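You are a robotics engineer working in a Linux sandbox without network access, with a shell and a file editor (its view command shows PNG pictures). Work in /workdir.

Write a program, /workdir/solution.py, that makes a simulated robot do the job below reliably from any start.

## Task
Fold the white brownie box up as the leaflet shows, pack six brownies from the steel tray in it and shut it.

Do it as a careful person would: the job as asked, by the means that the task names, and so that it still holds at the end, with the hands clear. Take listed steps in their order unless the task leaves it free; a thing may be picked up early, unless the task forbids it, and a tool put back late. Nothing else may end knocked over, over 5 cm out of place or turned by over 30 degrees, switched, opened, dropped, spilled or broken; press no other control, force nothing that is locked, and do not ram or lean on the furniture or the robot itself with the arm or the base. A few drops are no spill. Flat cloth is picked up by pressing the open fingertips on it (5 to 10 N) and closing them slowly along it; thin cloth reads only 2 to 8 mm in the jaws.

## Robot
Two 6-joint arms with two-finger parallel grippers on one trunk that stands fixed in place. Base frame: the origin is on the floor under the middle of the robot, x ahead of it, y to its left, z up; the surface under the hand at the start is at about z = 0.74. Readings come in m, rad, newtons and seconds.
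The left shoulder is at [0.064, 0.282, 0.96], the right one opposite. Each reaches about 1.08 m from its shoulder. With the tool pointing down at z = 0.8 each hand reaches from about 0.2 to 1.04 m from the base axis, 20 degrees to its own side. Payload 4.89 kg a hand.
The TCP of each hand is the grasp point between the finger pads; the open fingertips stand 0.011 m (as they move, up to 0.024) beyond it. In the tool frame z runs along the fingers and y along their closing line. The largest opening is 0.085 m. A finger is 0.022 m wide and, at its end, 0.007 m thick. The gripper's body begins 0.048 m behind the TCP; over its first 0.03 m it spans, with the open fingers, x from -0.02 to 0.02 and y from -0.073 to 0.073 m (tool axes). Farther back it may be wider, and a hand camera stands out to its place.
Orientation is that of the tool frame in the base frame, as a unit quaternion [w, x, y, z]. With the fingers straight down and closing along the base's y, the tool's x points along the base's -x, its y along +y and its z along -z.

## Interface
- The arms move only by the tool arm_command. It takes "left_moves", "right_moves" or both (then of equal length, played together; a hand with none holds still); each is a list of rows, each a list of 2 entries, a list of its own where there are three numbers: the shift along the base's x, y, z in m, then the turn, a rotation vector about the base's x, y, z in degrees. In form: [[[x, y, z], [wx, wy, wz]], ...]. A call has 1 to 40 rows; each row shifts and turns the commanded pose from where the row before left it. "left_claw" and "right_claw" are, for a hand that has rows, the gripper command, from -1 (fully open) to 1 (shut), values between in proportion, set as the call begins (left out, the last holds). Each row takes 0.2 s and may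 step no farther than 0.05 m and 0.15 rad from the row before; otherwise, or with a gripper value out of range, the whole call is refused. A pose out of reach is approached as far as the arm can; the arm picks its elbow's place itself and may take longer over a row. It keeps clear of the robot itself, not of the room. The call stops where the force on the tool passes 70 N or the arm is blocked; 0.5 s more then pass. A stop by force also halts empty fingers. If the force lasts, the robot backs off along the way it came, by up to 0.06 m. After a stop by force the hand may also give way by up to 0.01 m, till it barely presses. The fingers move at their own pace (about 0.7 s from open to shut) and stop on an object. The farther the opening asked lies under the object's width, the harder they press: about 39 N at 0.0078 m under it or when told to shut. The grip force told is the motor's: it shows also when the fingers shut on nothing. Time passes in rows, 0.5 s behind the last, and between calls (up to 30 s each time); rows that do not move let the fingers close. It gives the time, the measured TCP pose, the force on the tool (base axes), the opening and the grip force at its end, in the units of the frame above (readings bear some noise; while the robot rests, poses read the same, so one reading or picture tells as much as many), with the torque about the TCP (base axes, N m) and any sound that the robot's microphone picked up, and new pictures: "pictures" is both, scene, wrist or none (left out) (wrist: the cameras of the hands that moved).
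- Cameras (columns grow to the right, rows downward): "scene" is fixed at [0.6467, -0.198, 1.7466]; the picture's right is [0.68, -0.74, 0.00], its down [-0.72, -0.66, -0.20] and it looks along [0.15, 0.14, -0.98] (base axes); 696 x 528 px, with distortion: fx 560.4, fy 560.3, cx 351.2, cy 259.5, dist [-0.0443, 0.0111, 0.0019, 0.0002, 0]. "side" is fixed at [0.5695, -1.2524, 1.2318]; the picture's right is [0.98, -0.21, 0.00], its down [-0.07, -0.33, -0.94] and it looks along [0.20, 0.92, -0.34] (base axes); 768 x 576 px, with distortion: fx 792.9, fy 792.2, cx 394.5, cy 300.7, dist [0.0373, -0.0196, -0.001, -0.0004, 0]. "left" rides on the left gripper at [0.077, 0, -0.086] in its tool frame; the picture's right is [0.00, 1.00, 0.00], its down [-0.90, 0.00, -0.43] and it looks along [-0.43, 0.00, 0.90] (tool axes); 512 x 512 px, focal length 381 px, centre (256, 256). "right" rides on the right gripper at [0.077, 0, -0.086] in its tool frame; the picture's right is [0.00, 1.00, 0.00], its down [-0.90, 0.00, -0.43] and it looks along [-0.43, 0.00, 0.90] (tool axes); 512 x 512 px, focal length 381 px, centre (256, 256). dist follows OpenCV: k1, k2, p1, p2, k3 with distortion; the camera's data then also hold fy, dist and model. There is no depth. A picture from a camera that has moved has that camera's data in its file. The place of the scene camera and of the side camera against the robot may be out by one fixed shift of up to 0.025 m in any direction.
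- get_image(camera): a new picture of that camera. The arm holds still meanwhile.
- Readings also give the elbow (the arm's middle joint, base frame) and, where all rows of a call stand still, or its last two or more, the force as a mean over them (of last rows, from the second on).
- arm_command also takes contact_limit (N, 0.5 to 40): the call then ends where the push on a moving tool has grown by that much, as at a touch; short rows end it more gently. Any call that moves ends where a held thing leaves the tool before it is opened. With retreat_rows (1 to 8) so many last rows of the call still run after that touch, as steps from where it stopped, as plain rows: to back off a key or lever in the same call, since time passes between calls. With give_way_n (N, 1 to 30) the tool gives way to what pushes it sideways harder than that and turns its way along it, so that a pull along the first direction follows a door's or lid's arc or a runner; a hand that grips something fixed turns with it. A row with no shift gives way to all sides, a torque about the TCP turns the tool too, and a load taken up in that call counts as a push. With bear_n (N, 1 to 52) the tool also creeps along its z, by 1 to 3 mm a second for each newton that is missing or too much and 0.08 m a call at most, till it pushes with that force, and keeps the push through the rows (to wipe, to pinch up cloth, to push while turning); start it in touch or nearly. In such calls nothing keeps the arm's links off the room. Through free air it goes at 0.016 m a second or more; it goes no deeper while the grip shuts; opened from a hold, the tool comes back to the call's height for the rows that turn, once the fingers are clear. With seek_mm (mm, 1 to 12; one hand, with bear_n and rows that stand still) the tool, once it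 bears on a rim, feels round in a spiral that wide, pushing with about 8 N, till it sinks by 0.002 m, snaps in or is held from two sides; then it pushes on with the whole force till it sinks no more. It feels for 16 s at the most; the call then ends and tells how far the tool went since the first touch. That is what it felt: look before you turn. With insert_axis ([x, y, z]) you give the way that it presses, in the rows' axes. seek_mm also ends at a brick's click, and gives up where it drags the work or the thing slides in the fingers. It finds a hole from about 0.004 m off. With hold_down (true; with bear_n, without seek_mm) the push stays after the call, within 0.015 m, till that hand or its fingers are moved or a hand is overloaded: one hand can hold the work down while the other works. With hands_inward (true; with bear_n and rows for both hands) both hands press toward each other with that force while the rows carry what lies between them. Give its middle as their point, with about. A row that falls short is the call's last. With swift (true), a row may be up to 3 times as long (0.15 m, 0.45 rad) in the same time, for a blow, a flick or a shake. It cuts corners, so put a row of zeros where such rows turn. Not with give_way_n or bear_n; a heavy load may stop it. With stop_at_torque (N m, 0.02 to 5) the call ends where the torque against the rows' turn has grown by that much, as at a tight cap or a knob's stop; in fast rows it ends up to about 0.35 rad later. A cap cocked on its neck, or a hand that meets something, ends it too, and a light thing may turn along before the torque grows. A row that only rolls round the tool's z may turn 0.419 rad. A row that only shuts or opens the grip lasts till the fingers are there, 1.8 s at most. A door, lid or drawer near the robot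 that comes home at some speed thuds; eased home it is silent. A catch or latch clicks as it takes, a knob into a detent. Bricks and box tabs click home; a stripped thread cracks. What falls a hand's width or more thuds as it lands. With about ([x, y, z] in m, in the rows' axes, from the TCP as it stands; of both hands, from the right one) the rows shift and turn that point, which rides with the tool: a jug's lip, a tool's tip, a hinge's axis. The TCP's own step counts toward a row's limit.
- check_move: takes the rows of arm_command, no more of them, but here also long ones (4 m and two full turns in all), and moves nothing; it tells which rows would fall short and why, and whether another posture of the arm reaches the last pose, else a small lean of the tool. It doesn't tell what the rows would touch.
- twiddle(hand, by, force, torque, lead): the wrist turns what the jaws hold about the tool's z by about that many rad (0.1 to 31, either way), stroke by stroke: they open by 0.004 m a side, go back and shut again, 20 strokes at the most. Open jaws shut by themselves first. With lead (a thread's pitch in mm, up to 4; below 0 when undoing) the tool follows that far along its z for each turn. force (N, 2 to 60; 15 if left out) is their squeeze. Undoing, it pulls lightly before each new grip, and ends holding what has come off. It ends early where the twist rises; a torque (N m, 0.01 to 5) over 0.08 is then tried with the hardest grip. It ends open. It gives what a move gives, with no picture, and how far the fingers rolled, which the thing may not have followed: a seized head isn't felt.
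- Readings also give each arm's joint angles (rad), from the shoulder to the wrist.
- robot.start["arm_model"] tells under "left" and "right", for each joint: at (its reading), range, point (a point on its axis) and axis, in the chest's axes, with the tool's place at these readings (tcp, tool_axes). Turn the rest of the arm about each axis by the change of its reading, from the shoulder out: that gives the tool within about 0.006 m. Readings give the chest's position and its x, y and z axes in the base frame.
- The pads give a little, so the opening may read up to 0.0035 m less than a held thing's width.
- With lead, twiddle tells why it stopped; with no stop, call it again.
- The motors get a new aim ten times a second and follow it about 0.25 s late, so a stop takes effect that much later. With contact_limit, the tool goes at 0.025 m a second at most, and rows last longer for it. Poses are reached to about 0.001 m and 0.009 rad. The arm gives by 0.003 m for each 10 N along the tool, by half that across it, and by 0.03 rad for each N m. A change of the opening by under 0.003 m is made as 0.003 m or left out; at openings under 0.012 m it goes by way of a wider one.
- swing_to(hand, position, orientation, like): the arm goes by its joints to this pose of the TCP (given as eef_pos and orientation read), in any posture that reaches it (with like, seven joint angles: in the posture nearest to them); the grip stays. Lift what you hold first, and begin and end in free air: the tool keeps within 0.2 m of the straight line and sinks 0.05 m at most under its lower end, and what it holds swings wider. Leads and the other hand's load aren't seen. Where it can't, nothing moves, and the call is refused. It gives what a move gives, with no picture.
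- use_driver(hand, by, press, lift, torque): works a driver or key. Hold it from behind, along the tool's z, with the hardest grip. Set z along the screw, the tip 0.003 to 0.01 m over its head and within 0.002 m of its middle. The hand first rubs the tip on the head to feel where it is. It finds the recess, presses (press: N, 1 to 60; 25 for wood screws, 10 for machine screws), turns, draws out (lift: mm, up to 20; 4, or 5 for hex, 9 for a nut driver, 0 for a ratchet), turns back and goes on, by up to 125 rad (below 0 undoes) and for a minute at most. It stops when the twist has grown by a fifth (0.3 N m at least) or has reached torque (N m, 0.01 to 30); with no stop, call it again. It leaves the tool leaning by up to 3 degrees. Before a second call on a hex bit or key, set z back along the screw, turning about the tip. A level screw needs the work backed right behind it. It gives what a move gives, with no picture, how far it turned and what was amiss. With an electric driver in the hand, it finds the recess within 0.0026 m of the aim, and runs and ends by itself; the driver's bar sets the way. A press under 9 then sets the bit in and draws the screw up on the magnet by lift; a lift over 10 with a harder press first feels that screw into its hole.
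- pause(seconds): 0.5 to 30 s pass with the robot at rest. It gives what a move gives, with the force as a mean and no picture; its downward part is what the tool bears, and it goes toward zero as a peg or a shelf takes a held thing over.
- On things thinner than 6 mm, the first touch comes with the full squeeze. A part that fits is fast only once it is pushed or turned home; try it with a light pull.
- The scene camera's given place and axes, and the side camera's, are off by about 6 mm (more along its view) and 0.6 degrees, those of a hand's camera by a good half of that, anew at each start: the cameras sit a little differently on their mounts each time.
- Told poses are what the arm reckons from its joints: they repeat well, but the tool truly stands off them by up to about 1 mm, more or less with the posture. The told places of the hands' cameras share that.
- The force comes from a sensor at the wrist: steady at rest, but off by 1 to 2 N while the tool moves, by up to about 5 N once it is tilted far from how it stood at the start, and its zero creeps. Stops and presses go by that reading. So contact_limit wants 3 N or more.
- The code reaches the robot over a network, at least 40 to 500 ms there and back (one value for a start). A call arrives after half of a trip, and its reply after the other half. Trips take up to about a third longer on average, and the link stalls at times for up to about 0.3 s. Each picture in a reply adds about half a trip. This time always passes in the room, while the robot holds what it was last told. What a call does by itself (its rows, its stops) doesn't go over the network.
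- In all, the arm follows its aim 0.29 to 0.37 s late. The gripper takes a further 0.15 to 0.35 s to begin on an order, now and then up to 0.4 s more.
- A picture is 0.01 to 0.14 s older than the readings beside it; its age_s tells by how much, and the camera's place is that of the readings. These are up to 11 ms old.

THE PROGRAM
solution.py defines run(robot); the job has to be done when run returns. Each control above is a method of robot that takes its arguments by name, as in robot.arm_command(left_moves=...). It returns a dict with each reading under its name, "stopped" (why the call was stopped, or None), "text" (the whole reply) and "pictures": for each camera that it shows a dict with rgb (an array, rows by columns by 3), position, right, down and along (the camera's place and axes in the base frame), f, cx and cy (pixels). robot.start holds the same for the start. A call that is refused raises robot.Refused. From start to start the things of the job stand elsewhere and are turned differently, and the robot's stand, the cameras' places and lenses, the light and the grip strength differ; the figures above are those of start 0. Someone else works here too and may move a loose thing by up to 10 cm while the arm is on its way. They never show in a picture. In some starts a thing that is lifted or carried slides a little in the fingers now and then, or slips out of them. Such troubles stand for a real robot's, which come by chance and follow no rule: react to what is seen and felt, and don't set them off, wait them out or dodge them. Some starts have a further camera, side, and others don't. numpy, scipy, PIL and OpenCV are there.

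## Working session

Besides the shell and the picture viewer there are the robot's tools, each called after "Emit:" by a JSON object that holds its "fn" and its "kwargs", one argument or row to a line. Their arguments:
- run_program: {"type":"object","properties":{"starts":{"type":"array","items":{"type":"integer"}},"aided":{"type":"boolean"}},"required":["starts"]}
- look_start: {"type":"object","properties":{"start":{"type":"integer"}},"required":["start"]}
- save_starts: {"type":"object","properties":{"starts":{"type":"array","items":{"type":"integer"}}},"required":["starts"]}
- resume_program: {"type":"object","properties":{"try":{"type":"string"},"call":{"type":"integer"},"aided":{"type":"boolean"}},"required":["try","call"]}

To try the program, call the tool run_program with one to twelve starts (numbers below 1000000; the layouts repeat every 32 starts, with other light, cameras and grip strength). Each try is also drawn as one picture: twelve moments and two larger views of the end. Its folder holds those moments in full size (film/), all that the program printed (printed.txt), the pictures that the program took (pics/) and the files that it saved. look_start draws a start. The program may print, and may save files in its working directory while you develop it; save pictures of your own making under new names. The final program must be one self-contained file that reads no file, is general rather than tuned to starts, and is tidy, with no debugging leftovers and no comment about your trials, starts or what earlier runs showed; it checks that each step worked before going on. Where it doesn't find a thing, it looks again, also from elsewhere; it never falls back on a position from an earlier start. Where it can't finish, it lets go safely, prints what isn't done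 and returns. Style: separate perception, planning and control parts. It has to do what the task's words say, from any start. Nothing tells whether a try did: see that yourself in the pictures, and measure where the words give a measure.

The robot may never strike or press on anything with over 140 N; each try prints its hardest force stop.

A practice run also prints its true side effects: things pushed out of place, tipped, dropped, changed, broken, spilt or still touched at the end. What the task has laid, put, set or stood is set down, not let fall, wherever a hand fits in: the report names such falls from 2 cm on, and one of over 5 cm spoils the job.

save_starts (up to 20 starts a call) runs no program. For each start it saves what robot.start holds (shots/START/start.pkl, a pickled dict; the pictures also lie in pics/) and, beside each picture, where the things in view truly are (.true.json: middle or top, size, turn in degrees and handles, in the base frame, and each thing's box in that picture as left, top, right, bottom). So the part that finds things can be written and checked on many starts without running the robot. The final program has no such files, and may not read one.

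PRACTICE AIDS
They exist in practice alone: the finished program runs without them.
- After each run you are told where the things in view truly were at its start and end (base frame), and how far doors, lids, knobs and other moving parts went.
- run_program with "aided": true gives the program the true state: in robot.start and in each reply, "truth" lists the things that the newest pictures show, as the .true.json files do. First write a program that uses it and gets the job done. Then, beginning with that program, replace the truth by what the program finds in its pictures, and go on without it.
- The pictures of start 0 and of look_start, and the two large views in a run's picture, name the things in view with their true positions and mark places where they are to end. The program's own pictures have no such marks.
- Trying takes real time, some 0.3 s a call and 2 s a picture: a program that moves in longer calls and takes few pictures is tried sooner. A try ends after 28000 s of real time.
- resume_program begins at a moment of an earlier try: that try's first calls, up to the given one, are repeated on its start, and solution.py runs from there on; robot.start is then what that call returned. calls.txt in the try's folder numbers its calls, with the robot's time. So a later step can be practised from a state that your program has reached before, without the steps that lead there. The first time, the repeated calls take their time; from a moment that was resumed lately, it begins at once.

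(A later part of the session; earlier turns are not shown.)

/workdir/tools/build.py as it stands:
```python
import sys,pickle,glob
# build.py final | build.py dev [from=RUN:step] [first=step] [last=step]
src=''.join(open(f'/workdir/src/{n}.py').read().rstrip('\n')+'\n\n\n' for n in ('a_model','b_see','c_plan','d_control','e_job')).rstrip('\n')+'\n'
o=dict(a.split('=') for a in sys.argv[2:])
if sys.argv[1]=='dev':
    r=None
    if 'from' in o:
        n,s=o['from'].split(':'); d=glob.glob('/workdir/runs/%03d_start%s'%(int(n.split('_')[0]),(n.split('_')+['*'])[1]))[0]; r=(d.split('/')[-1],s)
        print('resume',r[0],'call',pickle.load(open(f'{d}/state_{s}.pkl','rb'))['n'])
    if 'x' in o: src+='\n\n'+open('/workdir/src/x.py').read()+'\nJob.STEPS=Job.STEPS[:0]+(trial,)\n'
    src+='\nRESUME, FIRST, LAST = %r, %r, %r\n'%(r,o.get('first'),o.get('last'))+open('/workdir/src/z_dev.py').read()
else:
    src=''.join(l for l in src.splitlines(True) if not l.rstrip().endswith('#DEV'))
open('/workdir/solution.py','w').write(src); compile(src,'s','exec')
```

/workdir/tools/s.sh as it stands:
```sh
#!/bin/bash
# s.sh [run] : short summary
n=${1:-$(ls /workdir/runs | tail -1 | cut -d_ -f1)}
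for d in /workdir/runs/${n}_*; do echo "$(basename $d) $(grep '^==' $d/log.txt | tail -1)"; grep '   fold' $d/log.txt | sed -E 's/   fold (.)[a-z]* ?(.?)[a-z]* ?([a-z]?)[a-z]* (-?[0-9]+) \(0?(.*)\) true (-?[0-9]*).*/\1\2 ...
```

Emit:
{"fn": "resume_program", "kwargs": {
  "try": "053_start43",
  "call": 203,
  "aided": true
}}

```text
start 43: the program ran to its end; ended at 766 s after 184 calls; force stops 0; side effects: none; picture: runs/058_start43/film.png
truly, at the start (base frame, m): white brownie box middle [0.831, -0.16, 0.741], turned 163.0 degrees; brownie middle [0.785, 0.171, 0.753], turned -82.0 degrees; white brownie box inside top [0.831, -0.162, 0.743], turned 163.0 degrees; brownie middle [0.858, 0.117, 0.753], turned -82.0 degrees; brownie middle [0.853, 0.177, 0.753], turned -85.0 degrees; brownie middle [0.79, 0.111, 0.753], turned -88.0 degrees; brownie middle [0.717, 0.165, 0.753], turned -88.0 degrees; brownie middle [0.723, 0.105, 0.753], turned -85.0 degrees; steel tray middle [0.788, 0.141, 0.745], turned -85.0 degrees; white brownie box right back ear middle [0.689, -0.24, 0.741], turned to 0.0 degrees (shut 90.0, open 0.0); white brownie box right side middle [0.723, -0.127, 0.741], turned to 0.0 degrees (shut 90.0, open 0.0); white brownie box right lid wing middle [0.665, -0.355, 0.741], turned to 0.0 degrees (shut 90.0, open 0.0); white brownie box right front ear middle [0.757, -0.015, 0.741], turned to -0.0 degrees (shut 90.0, open 0.0); white brownie box back wall middle [0.797, -0.273, 0.741], turned to -0.0 degrees (shut 90.0, open 0.0); white brownie box inner wall middle [0.883, 0.01, 0.741], turned to -0.0 degrees (shut 90.0, open 0.0); white brownie box lid middle [0.765, -0.381, 0.741], turned to 0.0 degrees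 (shut 90.0, open 0.0)
truly, at the end (base frame, m): white brownie box middle [0.747, -0.088, 0.741], turned -177.0 degrees; brownie middle [0.798, -0.118, 0.752], turned -87.0 degrees; white brownie box inside top [0.747, -0.09, 0.743], turned -177.0 degrees; brownie middle [0.793, -0.058, 0.752], turned 3.0 degrees; brownie middle [0.75, -0.12, 0.752], turned -86.0 degrees; brownie middle [0.746, -0.061, 0.752], turned 3.0 degrees; brownie middle [0.699, -0.122, 0.752], turned -87.0 degrees; brownie middle [0.696, -0.064, 0.752], turned 3.0 degrees; steel tray middle [0.788, 0.141, 0.745], turned -85.0 degrees; white brownie box lid middle [0.747, -0.095, 0.794], turned to 92.7 degrees (shut 90.0, open 0.0); white brownie box wall top middle [0.743, 0.001, 0.794], turned to 93.7 degrees (shut 90.0, open 0.0); white brownie box right lid wing middle [0.665, -0.096, 0.773], turned to 89.7 degrees (shut 90.0, open 0.0); white brownie box lid flap middle [0.743, -0.008, 0.772], turned to 87.0 degrees (shut 90.0, open 0.0); white brownie box right side middle [0.661, -0.092, 0.768], turned to 90.0 degrees (shut 90.0, open 0.0); white brownie box left lid wing middle [0.829, -0.088, 0.773], turned to 89.7 degrees (shut 90.0, open 0.0); white brownie box inner wall middle [0.743, -0.003, 0.768], turned to 85.5 degrees (shut 90.0, open 0.0)
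truly, parts that move: white brownie box right back ear turns from 90 (shut) to 0 (open) degrees: 0 at the start, 0 to 90 on the way, 89.5 at the end; white brownie box right side turns from 90 (shut) to 0 (open) degrees: 0 at the start, 0 to 90 on the way, 90 at the end; white brownie box right lid wing turns from 90 (shut) to 0 (open) degrees: 0 at the start, 0 to 90.4 on the way, 89.7 at the end; white brownie box right front ear turns from 90 (shut) to 0 (open) degrees: -0 at the start, -0 to 89.6 on the way, 89.6 at the end; white brownie box back wall turns from 90 (shut) to 0 (open) degrees: -0 at the start, -0 to 90.5 on the way, 87.6 at the end; white brownie box inner wall turns from 90 (shut) to 0 (open) degrees: -0 at the start, -0 to 85.5 on the way, 85.5 at the end; white brownie box lid turns from 90 (shut) to 0 (open) degrees: 0 at the start, -2.4 to 92.7 on the way, 92.7 at the end; white brownie box wall top turns from 90 (shut) to 0 (open) degrees: 94.8 at the start, 93.7 to 94.8 on the way, 93.7 at the end
```

```bash
cd /workdir && bash tools/s.sh | grep -v "^fs " | cut -c1-200; grep " transfer \| carry " runs/058_start43/log.txt | grep "w[23][0-9]\.[0-9]" | sed -E 's/^#[0-9]* [0-9]*s (.).* w([23][0-9.]*)( g([0-9.]*))?/\1\2\/\4/; s/ stopped.*/!/; s/ B\(.*\)//' | tr '\n' ' '
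```

```text
058_start43 == end after call 387

RETRY shut
real 381 {nbe: 90 ns: 90 nlw: 90 nfe: 90 bw: 88 iw: 86 lid: 93 fbe: 90 flw: 90 fs: 90 lf: 87 fw: 90 wt: 94 ffe: 90}
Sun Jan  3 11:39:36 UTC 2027
t35.7/0.9 c35.7/1.1 c35.7/0.9 c35.7/0.9 t35.7/ c35.7/1.2 c35.7/1.0 c35.7/0.8 t35.7/ t33.1/2.4 c33.1/2.1 c33.1/2.2 c33.1/1.5 t35.2/0.9 c35.2/0.7 c35.7/0.9 c35.7/1.2 t35.7/1.0 c35.7/1.1 c35.7/ c35.7/ t35.7/1.0 c35.7/0.7 c35.7/1.0 c35.7/1.0 
```

```bash
cd /workdir && python3 tools/build.py final && wc solution.py && python3 tools/mock.py 3 8 2>&1 | tail -20; grep -n "note(\|self_score\|_tb\|#DEV\|open(\|truth\|TODO" solution.py | head
```

```text
 1566  8668 71522 solution.py
The box is folded, packed with six brownies and shut.
3 t552 ; The box is folded, packed with six brownies and shut.
8 t557 ; 
```

```bash
cd /workdir && sed -n 1,520p solution.py
```

```text
"""Fold a brownie box from its flat blank, pack six brownies in it and shut it.

The file has five parts: the models of box and robot, perception, planning, control, and the job.
Lengths are in metres and angles in degrees.

Box frame: the origin is on the table under the middle of the box's floor, v points to the front
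wall, z up, and u = v x z to the far side wall (the near one faces the robot).
"""
import re
from collections import namedtuple
from contextlib import suppress
from itertools import product, starmap

import cv2
import numpy as np
from scipy.optimize import least_squares
from scipy.spatial.transform import Rotation

# ======================================================================================
# Models
# ======================================================================================

U, V, Z = np.eye(3)
HANDS = ("left", "right")


class Failure(Exception):
    """A step of the job could not be done."""


def vec(*values):
    return np.array(values, float)


def unit(vector):
    return vector / np.linalg.norm(vector, axis=-1, keepdims=True)


def sin(angle):
    return np.sin(np.radians(angle))


def cos(angle):
    return np.cos(np.radians(angle))


def tan(angle):
    return np.tan(np.radians(angle))


def wrap(angle, period=360.0):
    return (angle + period / 2) % period - period / 2


def turn(axis, angle):
    return cv2.Rodrigues(np.radians(angle) * np.asarray(axis, float))[0]


class Pose:
    """A rigid placement; pose @ other maps another pose, or points, out of its frame."""

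    def __init__(self, p=(0, 0, 0), R=np.eye(3)):
        self.p, self.R = np.array(p, float), np.array(R, float)

    @classmethod
    def flat(cls, x, y, z, yaw):
        return cls((x, y, z), turn(Z, yaw))

    @classmethod
    def about(cls, point, axis, angle):
        R = turn(axis, angle)
        return cls(point - R @ point, R)

    def __matmul__(self, other):
        if isinstance(other, Pose):
            return Pose(self.R @ other.p + self.p, self.R @ other.R)
        return np.asarray(other) @ self.R.T + self.p

    def inverse(self):
        return Pose(-self.R.T @ self.p, self.R.T)

    def shifted(self, by):
        return Pose(self.p + by, self.R)

    @property
    def yaw(self):
        return np.degrees(np.arctan2(self.R[1, 0], self.R[0, 0]))


def distance(a, b):
    return np.linalg.norm(a.p - b.p)


TABLE_HEIGHT = 0.74
WORK_AREA = (0.8, -0.15)     # middle of the part of the table that is searched first
CARD = 0.0028            # thickness of the board
SIDE_U = 0.0865          # crease of a side wall
SIDE_HEIGHT = 0.0522
EAR_V = 0.0883           # crease of an ear
WALL_V = 0.0917          # creases of the front wall and the back wall
WALL_HEIGHT = 0.053
WALL_TOP = 0.0068        # strip between the front wall and the inner wall
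INNER_START = WALL_V + WALL_HEIGHT + WALL_TOP
INNER_HEIGHT = 0.0502
LID_LENGTH = 0.173
LID_START = -WALL_V - WALL_HEIGHT
LID_END = LID_START - LID_LENGTH
WING_U = 0.082           # crease of a lid wing
WING_HEIGHT = 0.0445
FLAP_HEIGHT = 0.0427
BROWNIE = vec(0.036, 0.036, 0.019)
BROWNIE_COUNT = 6
TRAY = vec(0.22, 0.13)
TRAY_FLOOR = 0.004
SIGN = {"near": -1, "far": 1}

# An outline runs round the panel in the flat blank; "cut" tells which of its edges are free.
Panel = namedtuple("Panel", "parent pivot axis outline cut")


def make_panels():
    def panel(parent, pivot, outward, outline, creases=(0,)):
        cut = [k not in creases for k in range(len(outline))]
        return Panel(parent, vec(*pivot, CARD / 2), np.cross(outward, Z), np.array(outline), cut)

    def strip(half, v0, v1, end_half=None):
        end_half = end_half or half
        return [(-half, v0), (half, v0), (end_half, v1), (-end_half, v1)]

    top = WALL_V + WALL_HEIGHT
    inner, end, tip = top + WALL_TOP, top + WALL_TOP + INNER_HEIGHT, top + LID_LENGTH
    tab = [(0.0805, end), (0.065, end), (0.062, end + 0.003), (0.033, end + 0.003), (0.030, end)]
    panels = {
        "floor": panel(None, (0, 0), V, strip(SIDE_U, -WALL_V, WALL_V), range(4)),
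        "front wall": panel("floor", (0, WALL_V), V, strip(0.0875, WALL_V, top), (0, 2)),
        "wall top": panel("front wall", (0, top), V, strip(0.083, top, inner), (0, 2)),
        "inner wall": panel("wall top", (0, inner), V, [(-0.083, inner), (0.083, inner)]
                            + tab + [(-u, v) for u, v in tab[::-1]]),
        "back wall": panel("floor", (0, -WALL_V), -V, strip(SIDE_U, -WALL_V, -top), (0, 2)),
        "lid": panel("back wall", (0, -top), -V, strip(WING_U, -top, -tip), range(4)),
        "flap": panel("lid", (0, -tip), -V, strip(0.077, -tip, -tip - FLAP_HEIGHT, 0.0655)),
    }
    rim = SIDE_U + SIDE_HEIGHT
    side = [(SIDE_U, -EAR_V), (SIDE_U, EAR_V), (rim, EAR_V), (rim, -EAR_V)]
    ear = [(0.0888, EAR_V), (0.137, EAR_V), (0.137, 0.127), (0.127, 0.147), (0.0888, 0.147)]
    wing = [(WING_U, -0.3085), (WING_U, -0.150), (0.090, -0.1515), (0.099, -0.157),
            (0.106, -0.164), (0.117, -0.180), (0.1265, -0.199), (0.1265, -0.292)]
    for name, s in SIGN.items():
        panels[f"{name} side"] = panel("floor", (s * SIDE_U, 0), s * U, side * vec(s, 1), (0, 1, 3))
        panels[f"{name} wing"] = panel("lid", (s * WING_U, 0), s * U, wing * vec(s, 1))
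        for place, e in (("front", 1), ("back", -1)):
            panels[f"{name} {place} ear"] = panel(f"{name} side", (0, e * EAR_V), e * V,
                                                  ear * vec(s, e))
    return panels


PANELS = make_panels()


def panel_poses(folds):
    """For each panel, the pose that takes it from the flat blank to the folded box."""
    poses = {None: Pose()}
    for name, panel in PANELS.items():
        poses[name] = poses[panel.parent] @ Pose.about(panel.pivot, panel.axis, folds.get(name, 0))
    return poses


def carried_by(name):
    """The panel and all that hang on it."""
    names = [name]
    for other, panel in PANELS.items():
        if panel.parent in names:
            names.append(other)
    return names


def side_of(name):
    """The sign of u at a side wall, an ear or a wing."""
    return SIGN[name.split()[0]]


MAX_OPENING = 0.085
FINGER_HALF_WIDTH = 0.011
FINGER_END = 0.007       # thickness of a finger at its end
FINGER_BACK = 0.013      # and from 6 mm behind its end on
CAMERA = Pose((0.077, 0, -0.086), [[0, -0.903, -0.43], [1, 0, 0], [0, -0.43, 0.903]])
WRIST_HULLS = [list(product((-0.06, 0.05), (-0.06, 0.06), (-0.07, -0.35))),
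               list(product((0.04, 0.105), (-0.03, 0.03), (-0.075, -0.14)))]


def tip_length(opening):
    """How far the fingertips stand beyond the TCP; the fingers swing on links."""
    return np.sqrt(0.057 ** 2 - (opening / 2 - 0.006) ** 2) - 0.0328


def finger_points(opening):
    """Points along the edges of both fingers, in the tool frame."""
    heights = np.arange(0, 0.0481, 0.001)
    backs = np.interp(heights, [0.005, 0.007, 0.038, 0.048],
                      [FINGER_END, FINGER_BACK, FINGER_BACK, 0.031])
    return np.array([(x, s * (opening / 2 + y), tip_length(opening) - h)
                     for h, back in zip(heights, backs) for y in (0, back)
                     for x in (-FINGER_HALF_WIDTH, FINGER_HALF_WIDTH) for s in (-1, 1)])


def finger_hulls(opening):
    """Corner points of bodies that enclose the fingers, in the tool frame."""
    tip, inner = tip_length(opening), opening / 2 - 0.004
    parts = (((tip + 0.005, inner, inner + 0.021), (tip - 0.04, inner, inner + 0.021)),
             ((tip - 0.036, inner, inner + 0.04), (-0.075, 0, 0.075)))
    return [[(x, s * y, z) for z, *ys in part for y in ys for x in (-0.02, 0.018)]
            for part in parts for s in (-1, 1)]


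class Arm:
    """The link lengths of one arm, to tell what it reaches."""

    def __init__(self, start, hand):
        model = start["arm_model"][hand]
        points, across = np.array(model["point"]), np.array(model["axis"][1])
        in_plane = points - np.outer(points @ across, across)
        self.shoulder = points[0] + start["chest position"]
        self.length = sum(np.linalg.norm(in_plane[b] - in_plane[a]) for a, b in ((1, 3), (3, 4)))
        self.offset = (points[5] - points[0]) @ across
        self.link = abs((points[6] - points[5]) @ model["axis"][5])
        self.tool = abs((model["tcp"] - points[5]) @ model["axis"][6])

    def spare(self, pose):
        """How much farther the arm could stretch when its TCP is at this pose."""
        wrist = pose.p - self.tool * pose.R[:, 2] - self.shoulder
        pan = np.arctan2(wrist[1], wrist[0]) - np.arcsin(self.offset / np.hypot(*wrist[:2]))
        across = vec(-np.sin(pan), np.cos(pan), 0)
        joint = wrist - self.offset * across - self.link * unit(np.cross(pose.R[:, 2], across))
        return self.length - np.linalg.norm(joint)


# ======================================================================================
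# Perception
# ======================================================================================

class View:
    """A picture of a hand camera. The mount (a shift and a turn) corrects its told place."""

    def __init__(self, picture, hand, mount, bodies):
        self.hand, self.rgb, self.f = hand, np.asarray(picture["rgb"]), picture["f"]
        self.centre = vec(picture["cx"], picture["cy"]) - 0.5
        self.told = Pose(picture["position"],
                         np.column_stack([picture[k] for k in ("right", "down", "along")]))
        self.set_mount(mount)
        smooth = cv2.GaussianBlur(self.rgb.astype(np.float32), (0, 0), 0.6)
        self.log = np.log(smooth + 12)
        # Card, wood and the brown cut edges differ most in blue.
        self.blue = np.ascontiguousarray(self.log[..., 2])
        # Set against red, blue tells a cut edge from a shadow.
        self.pallor = (3 * self.blue - 2 * self.log[..., 0]) / 8
        # The flutes in a cut edge are the only fine pattern on the box.
        corners = cv2.cornerMinEigenVal(np.ascontiguousarray(self.log[..., 0]), 3)
        self.flutes = np.clip(np.sqrt(abs(corners)) / 0.08 - 0.15, 0, 1.5)
        self.clear = np.ones(self.rgb.shape[:2], np.float32)
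        for corners in bodies:
            self.hide(corners)

    def set_mount(self, mount):
        self.pose = self.told @ Pose(mount[:3], turn(mount[3:], 1))

    def hide(self, corners):
        """Leaves out the part of the picture that a body with these corners covers."""
        if ((corners - self.pose.p) @ self.pose.R[:, 2]).max() > 0.01:
            hull = cv2.convexHull(self.project(corners).astype(np.int32))
            cv2.fillConvexPoly(self.clear, hull, 0)

    def project(self, points):
        local = (points - self.pose.p) @ self.pose.R
        return self.f * local[..., :2] / np.maximum(local[..., 2:], 0.01) + self.centre

    def on_level(self, pixels, z):
        """Where the rays through these pixels meet the level z."""
        flat = (np.asarray(pixels, float) - self.centre) / self.f
        rays = np.concatenate([flat, np.ones_like(flat[..., :1])], -1) @ self.pose.R.T
        return self.pose.p + rays * (z - self.pose.p[2]) / rays[..., 2:]

    def sample(self, image, pixels):
        """The image's values at these pixels; nan outside the picture or on the fingers."""
        if not pixels.size:
            return np.zeros(pixels.shape[:-1])
        grid = pixels.reshape(-1, pixels.shape[-2], 2).astype(np.float32)
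        values = cv2.remap(image, grid, None, cv2.INTER_LINEAR)
        values[cv2.remap(self.clear, grid, None, cv2.INTER_LINEAR) < 0.99] = np.nan
        return values.reshape(pixels.shape[:-1])


def inside_outline(points, outline):
    a, b = outline, np.roll(outline, -1, 0)
    x, y = points[:, :1], points[:, 1:2]
    spans = (a[:, 1] > y) != (b[:, 1] > y)
    crossing = a[:, 0] + (y - a[:, 1]) * (b[:, 0] - a[:, 0]) / (b[:, 1] - a[:, 1] + 1e-12)
    return (spans & (x < crossing)).sum(1) % 2 == 1


def rim_of(panel, spacing=0.005):
    """Points round a flat panel, the outward direction at each, and whether the edge is cut."""
    points, outward, cut = [], [], []
    for a, b, is_cut in zip(panel.outline, np.roll(panel.outline, -1, 0), panel.cut):
        count = int(np.linalg.norm(b - a) / spacing)
        normal = np.cross(unit(vec(*(b - a), 0)), Z)
        if inside_outline(((a + b) / 2 + 0.0005 * normal[:2])[None], panel.outline)[0]:
            normal = -normal
        bulge = 0 if is_cut else CARD / 2 * normal
        points += [vec(*(a + (b - a) * (k + 0.5) / count), CARD / 2) + bulge for k in range(count)]
        outward += [normal] * count
        cut += [is_cut] * count
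    return np.array(points), np.array(outward), np.array(cut)


RIMS = {name: rim_of(panel) for name, panel in PANELS.items()}


def first_card(eye, targets, poses):
    """How far from the eye the line to each target first meets a panel (inf where it doesn't)."""
    nearest = np.full(len(targets), np.inf)
    rays = unit(targets - eye)
    for name, panel in PANELS.items():
        origin, along = poses[name].inverse() @ eye, rays @ poses[name].R
        length = (CARD / 2 - origin[2]) / (along[:, 2] + 1e-12)
        hit = inside_outline(origin + along * length[:, None], panel.outline) & (length > 0)
        nearest[hit] = np.minimum(nearest, length)[hit]
    return nearest


def visible_edges(folds, eye, names=PANELS):
    """Where white card ends: points, directions across, and whether a cut edge begins there."""
    poses = panel_poses(folds)
    parts = []
    for name in names:
        (points, outward, cut), pose = RIMS[name], poses[name]
        points, outward, normal = pose @ points, outward @ pose.R.T, pose.R[:, 2]
        rays = unit(points - eye)
        away = np.outer(np.sign(rays @ normal), normal)
        dark = cut & ((rays * outward).sum(1) < -0.3)
        across = unit(np.cross(rays, np.cross(outward, normal)))
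        across *= np.sign((across * (outward + away * dark[:, None])).sum(1, keepdims=True))
        parts.append((points - away * CARD / 2, across, dark))
        parts.append(((points + away * CARD / 2)[dark], -across[dark], dark[dark]))
    points, across, dark = (np.concatenate(column) for column in zip(*parts))
    in_sight = first_card(eye, points, poses) > np.linalg.norm(points - eye, axis=1) - 0.004
    card_before, card_beyond = (np.isfinite(first_card(eye, points + by * across, poses))
                                for by in (-0.002, 0.004))
    keep = in_sight & card_before & (dark | ~card_beyond)
    return points[keep], across[keep], dark[keep]


def edge_contrast(view, image, points, across, reach):
    """How much darker the image gets across each edge point, from -1 to 1 (nan: unseen)."""
    pixels = view.project(points)
    normals = unit(view.project(points + 0.001 * across) - pixels)
    before, beyond = (view.sample(image, pixels + by * normals) for by in (-reach, reach))
    return np.clip((before - beyond) / 0.25, -1, 1)


def edge_flutes(view, points, across):
    """How clearly the flutes of a cut edge show just across each edge point."""
    return view.sample(view.flutes, view.project(points + CARD / 2 * across))


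def box_match(view, box, folds, names):
    """The share of the box's expected edges that the picture shows."""
    points, across, dark = visible_edges(folds, box.inverse() @ view.pose.p, names)
    points, across = box @ points, across @ box.R.T
    contrast = edge_contrast(view, view.blue, points, across, 2.0)
    strength = np.maximum(contrast, dark * edge_flutes(view, points, across))
    return np.sum(strength > 0.4) / max(np.isfinite(strength).sum(), 50)


def search_box(view, box, folds, names, span, yaw_span, step):
    """The placement within the spans round a guess that fits the picture best."""
    edges = visible_edges(folds, box.inverse() @ view.pose.p, names)
    chosen = np.linspace(0, len(edges[0]) - 1, 110).astype(int)
    points, across, dark = (column[chosen] for column in edges)
    probes = np.stack([points + by * across for by in (-step, CARD / 2, step)])
    blur = 0.4 * step * view.f / np.linalg.norm(view.pose.p - box.p)
    blue, flutes = (cv2.GaussianBlur(image, (0, 0), blur) for image in (view.blue, view.flutes))
    ticks = np.arange(-span, span + 1e-6, step)
    shifts = np.array([(x, y, 0) for x in ticks for y in ticks if np.hypot(x, y) <= span + 1e-6])
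    best = (-np.inf, box)
    for yaw in np.linspace(-yaw_span, yaw_span, 2 * int(yaw_span / (330 * step)) + 3):
        turned = Pose.flat(*box.p, box.yaw + yaw)
        inner, middle, outer = (view.sample(image, view.project(probe + shifts[:, None]))
                                for image, probe in zip((blue, flutes, blue), turned @ probes))
        score = np.nansum(np.clip(np.where(dark, middle, inner - outer), -0.3, 0.3), 1)
        if score.max() > best[0]:
            best = (score.max(), turned.shifted(shifts[score.argmax()]))
    return best[1]


def locate_edges(view, image, points, across, reach, least=0.04):
    """Matches edge points with the steepest fall in the image nearby: points, pixels, normals."""
    pixels = view.project(points)
    normals = unit(view.project(points + 0.001 * across) - pixels)
    offsets = np.arange(-reach - 1, reach + 1.01, 0.25)
    profile = view.sample(image, pixels[:, None] + offsets[:, None] * normals[:, None])
    whole = np.isfinite(profile).all(1)
    fall = np.nan_to_num(profile[:, :-4] - profile[:, 4:])
    offsets = offsets[2:-2]
    peak = (fall * (1 - 0.3 * (offsets / reach) ** 2)).argmax(1)
    height = fall[np.arange(len(peak)), peak]
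    weight = np.maximum(fall - height[:, None] / 2, 0) * (abs(offsets - offsets[peak, None]) < 1.6)
    found = (weight @ offsets) / (weight.sum(1) + 1e-9)
    keep = whole & (height > least) & (abs(found) < reach)
    return points[keep], (pixels + found[:, None] * normals)[keep], normals[keep]


def fit_box(views, box, folds, names=PANELS, mounts=None, reaches=(6, 3, 2)):
    """Refines the box's place on its edges. Given mounts (by hand) are refined too, in place."""
    hands = sorted({view.hand for view in views}) if mounts else []
    usual = np.tile([0.003] * 3 + [0.3] * 3, len(hands))
    state = np.concatenate([box.p[:2], [box.yaw]] + [mounts[hand] for hand in hands])
    table = box.p[2]

    def apply(values):
        for k, hand in enumerate(hands):
            mounts[hand] = values[3 + 6 * k:9 + 6 * k].copy()
        for view in views if hands else ():
            view.set_mount(mounts[view.hand])
        return Pose.flat(values[0], values[1], table, values[2])

    def misfit(values, matches):
        placed = apply(values)
        errors = [((view.project(placed @ points) - pixels) * normals).sum(1)
                  for view, points, pixels, normals in matches]
        return np.concatenate(errors + [0.6 * values[3:] / usual])

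    for reach in reaches:
        matches = []
        for view in views:
            points, across, _ = visible_edges(folds, box.inverse() @ view.pose.p, names)
            image = np.exp(view.blue - np.percentile(view.blue[::4, ::4], 90))
            points, *seen = locate_edges(view, image, box @ points, across @ box.R.T, reach)
            matches.append((view, box.inverse() @ points, *seen))
        if sum(len(match[1]) for match in matches) < 20:
            break
        state = least_squares(misfit, state, args=(matches,), loss="cauchy", f_scale=reach / 3,
                              x_scale=np.r_[0.003, 0.003, 1, usual], max_nfev=15).x
        box = apply(state)
    return box


def measure_fold(views, box, folds, name, low, high, names):
    """The angle of a crease that puts these panels where they are seen; None if they aren't."""
    def agreement(angle):
        total = weight = 0
        for view in views:
            eye = box.inverse() @ view.pose.p
            points, across, dark = visible_edges({**folds, name: angle}, eye, names)
            points, across = box @ points, across @ box.R.T
            contrast = edge_contrast(view, view.pallor, points, across, 1.5)
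            flutes = edge_flutes(view, points, across)
            values = np.where(dark, flutes + np.maximum(contrast, 0), contrast)
            total += np.nansum((1 + dark) * values)
            weight += np.sum((1 + dark) * np.isfinite(values))
        return total / (weight + 12)

    coarse = max(np.arange(low, high + 0.1, 2), key=agreement)
    score, angle = max((agreement(a), a) for a in coarse + np.arange(-1.4, 1.5, 0.7))
    # An upright panel shows its flutes from above; a low one may be white on a pale floor.
    return angle if score > np.interp(angle, [60, 75], [0.12, 0.35]) else None


def grid_of(xs, ys, z):
    return np.stack(np.broadcast_arrays(xs[:, None], ys, z), -1)


def find_table_edge(view, box):
    """The x of the table's near edge, where the wood's colour ends; None if it isn't seen."""
    xs = np.arange(0.45, view.pose.p[0] + 0.03, 0.001)
    ys = box.p[1] + np.arange(-0.6, 0.4, 0.005)
    grid = grid_of(xs, ys, box.p[2])
    warmth = view.sample(view.log[..., 0] - view.log[..., 2], view.project(grid))
    for shift in (-0.008, 0.008):
        local = box.inverse() @ (grid.reshape(-1, 3) + shift * U)
        for panel in PANELS.values():
            warmth[inside_outline(local, panel.outline).reshape(warmth.shape)] = np.nan
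    rise = warmth[4:] - warmth[:-4]
    score = np.nansum(np.minimum(rise, 0.6), 1) / np.maximum(np.isfinite(rise).sum(1), 25)
    return xs[score.argmax() + 2] if score.max() > 0.12 else None


def cocoa_map(view, grid):
    """For each point of a grid, how much the picture has a brownie's hue there, from 0 to 1."""
    # In this mix of the colours steel, card and wood look alike, lit or in shadow.
    hue = view.log @ np.float32([2, -2.75, 0.75])
    hue = view.sample(hue, view.project(grid))
    return np.clip((hue - np.nanmedian(hue) - 0.08) / 0.16, 0, 1)


def square_pattern(yaw, step):
    """A brownie's top as 1 in a frame of -1, both scaled by their areas."""
    ticks = np.arange(-round(0.033 / step), round(0.033 / step) + 1) * step
    x, y = ticks[:, None], ticks
    along, across = x * cos(yaw) + y * sin(yaw), y * cos(yaw) - x * sin(yaw)
    out = np.maximum(abs(along), abs(across)) - BROWNIE[0] / 2
    top, whole = (np.clip(0.5 - (out - margin) / step, 0, 1) for margin in (0, 0.006))
    return np.float32(top / top.sum() - (whole - top) / (whole - top).sum())


def find_brownies(view, level, centre, span=0.2):
    """The places of the brownies that lie in full view on this level, round a centre."""
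    step, yaws = 0.001, np.arange(-45, 45, 3)
    ticks = np.arange(-span, span, step)
    grid = grid_of(centre[0] + ticks, centre[1] + ticks, level)
    # Only over a brownie's footprint does its hue show both at its foot and at its top.
    cocoa = np.minimum(*(cocoa_map(view, grid + height * Z) for height in (0.005, BROWNIE[2])))
    scores = np.array([cv2.filter2D(np.nan_to_num(cocoa), -1, square_pattern(yaw, step))
                       for yaw in yaws])
    best, found = scores.max(0), []
    while best.max() > 0.55:
        i, j = np.unravel_index(best.argmax(), best.shape)
        radius = np.linalg.norm(grid - grid[i, j], axis=-1)
        if np.isfinite(cocoa[radius < 0.024]).mean() > 0.95:
            found.append(Pose.flat(*grid[i, j], yaws[scores[:, i, j].argmax()]))
        best[radius < 0.028] = 0
```

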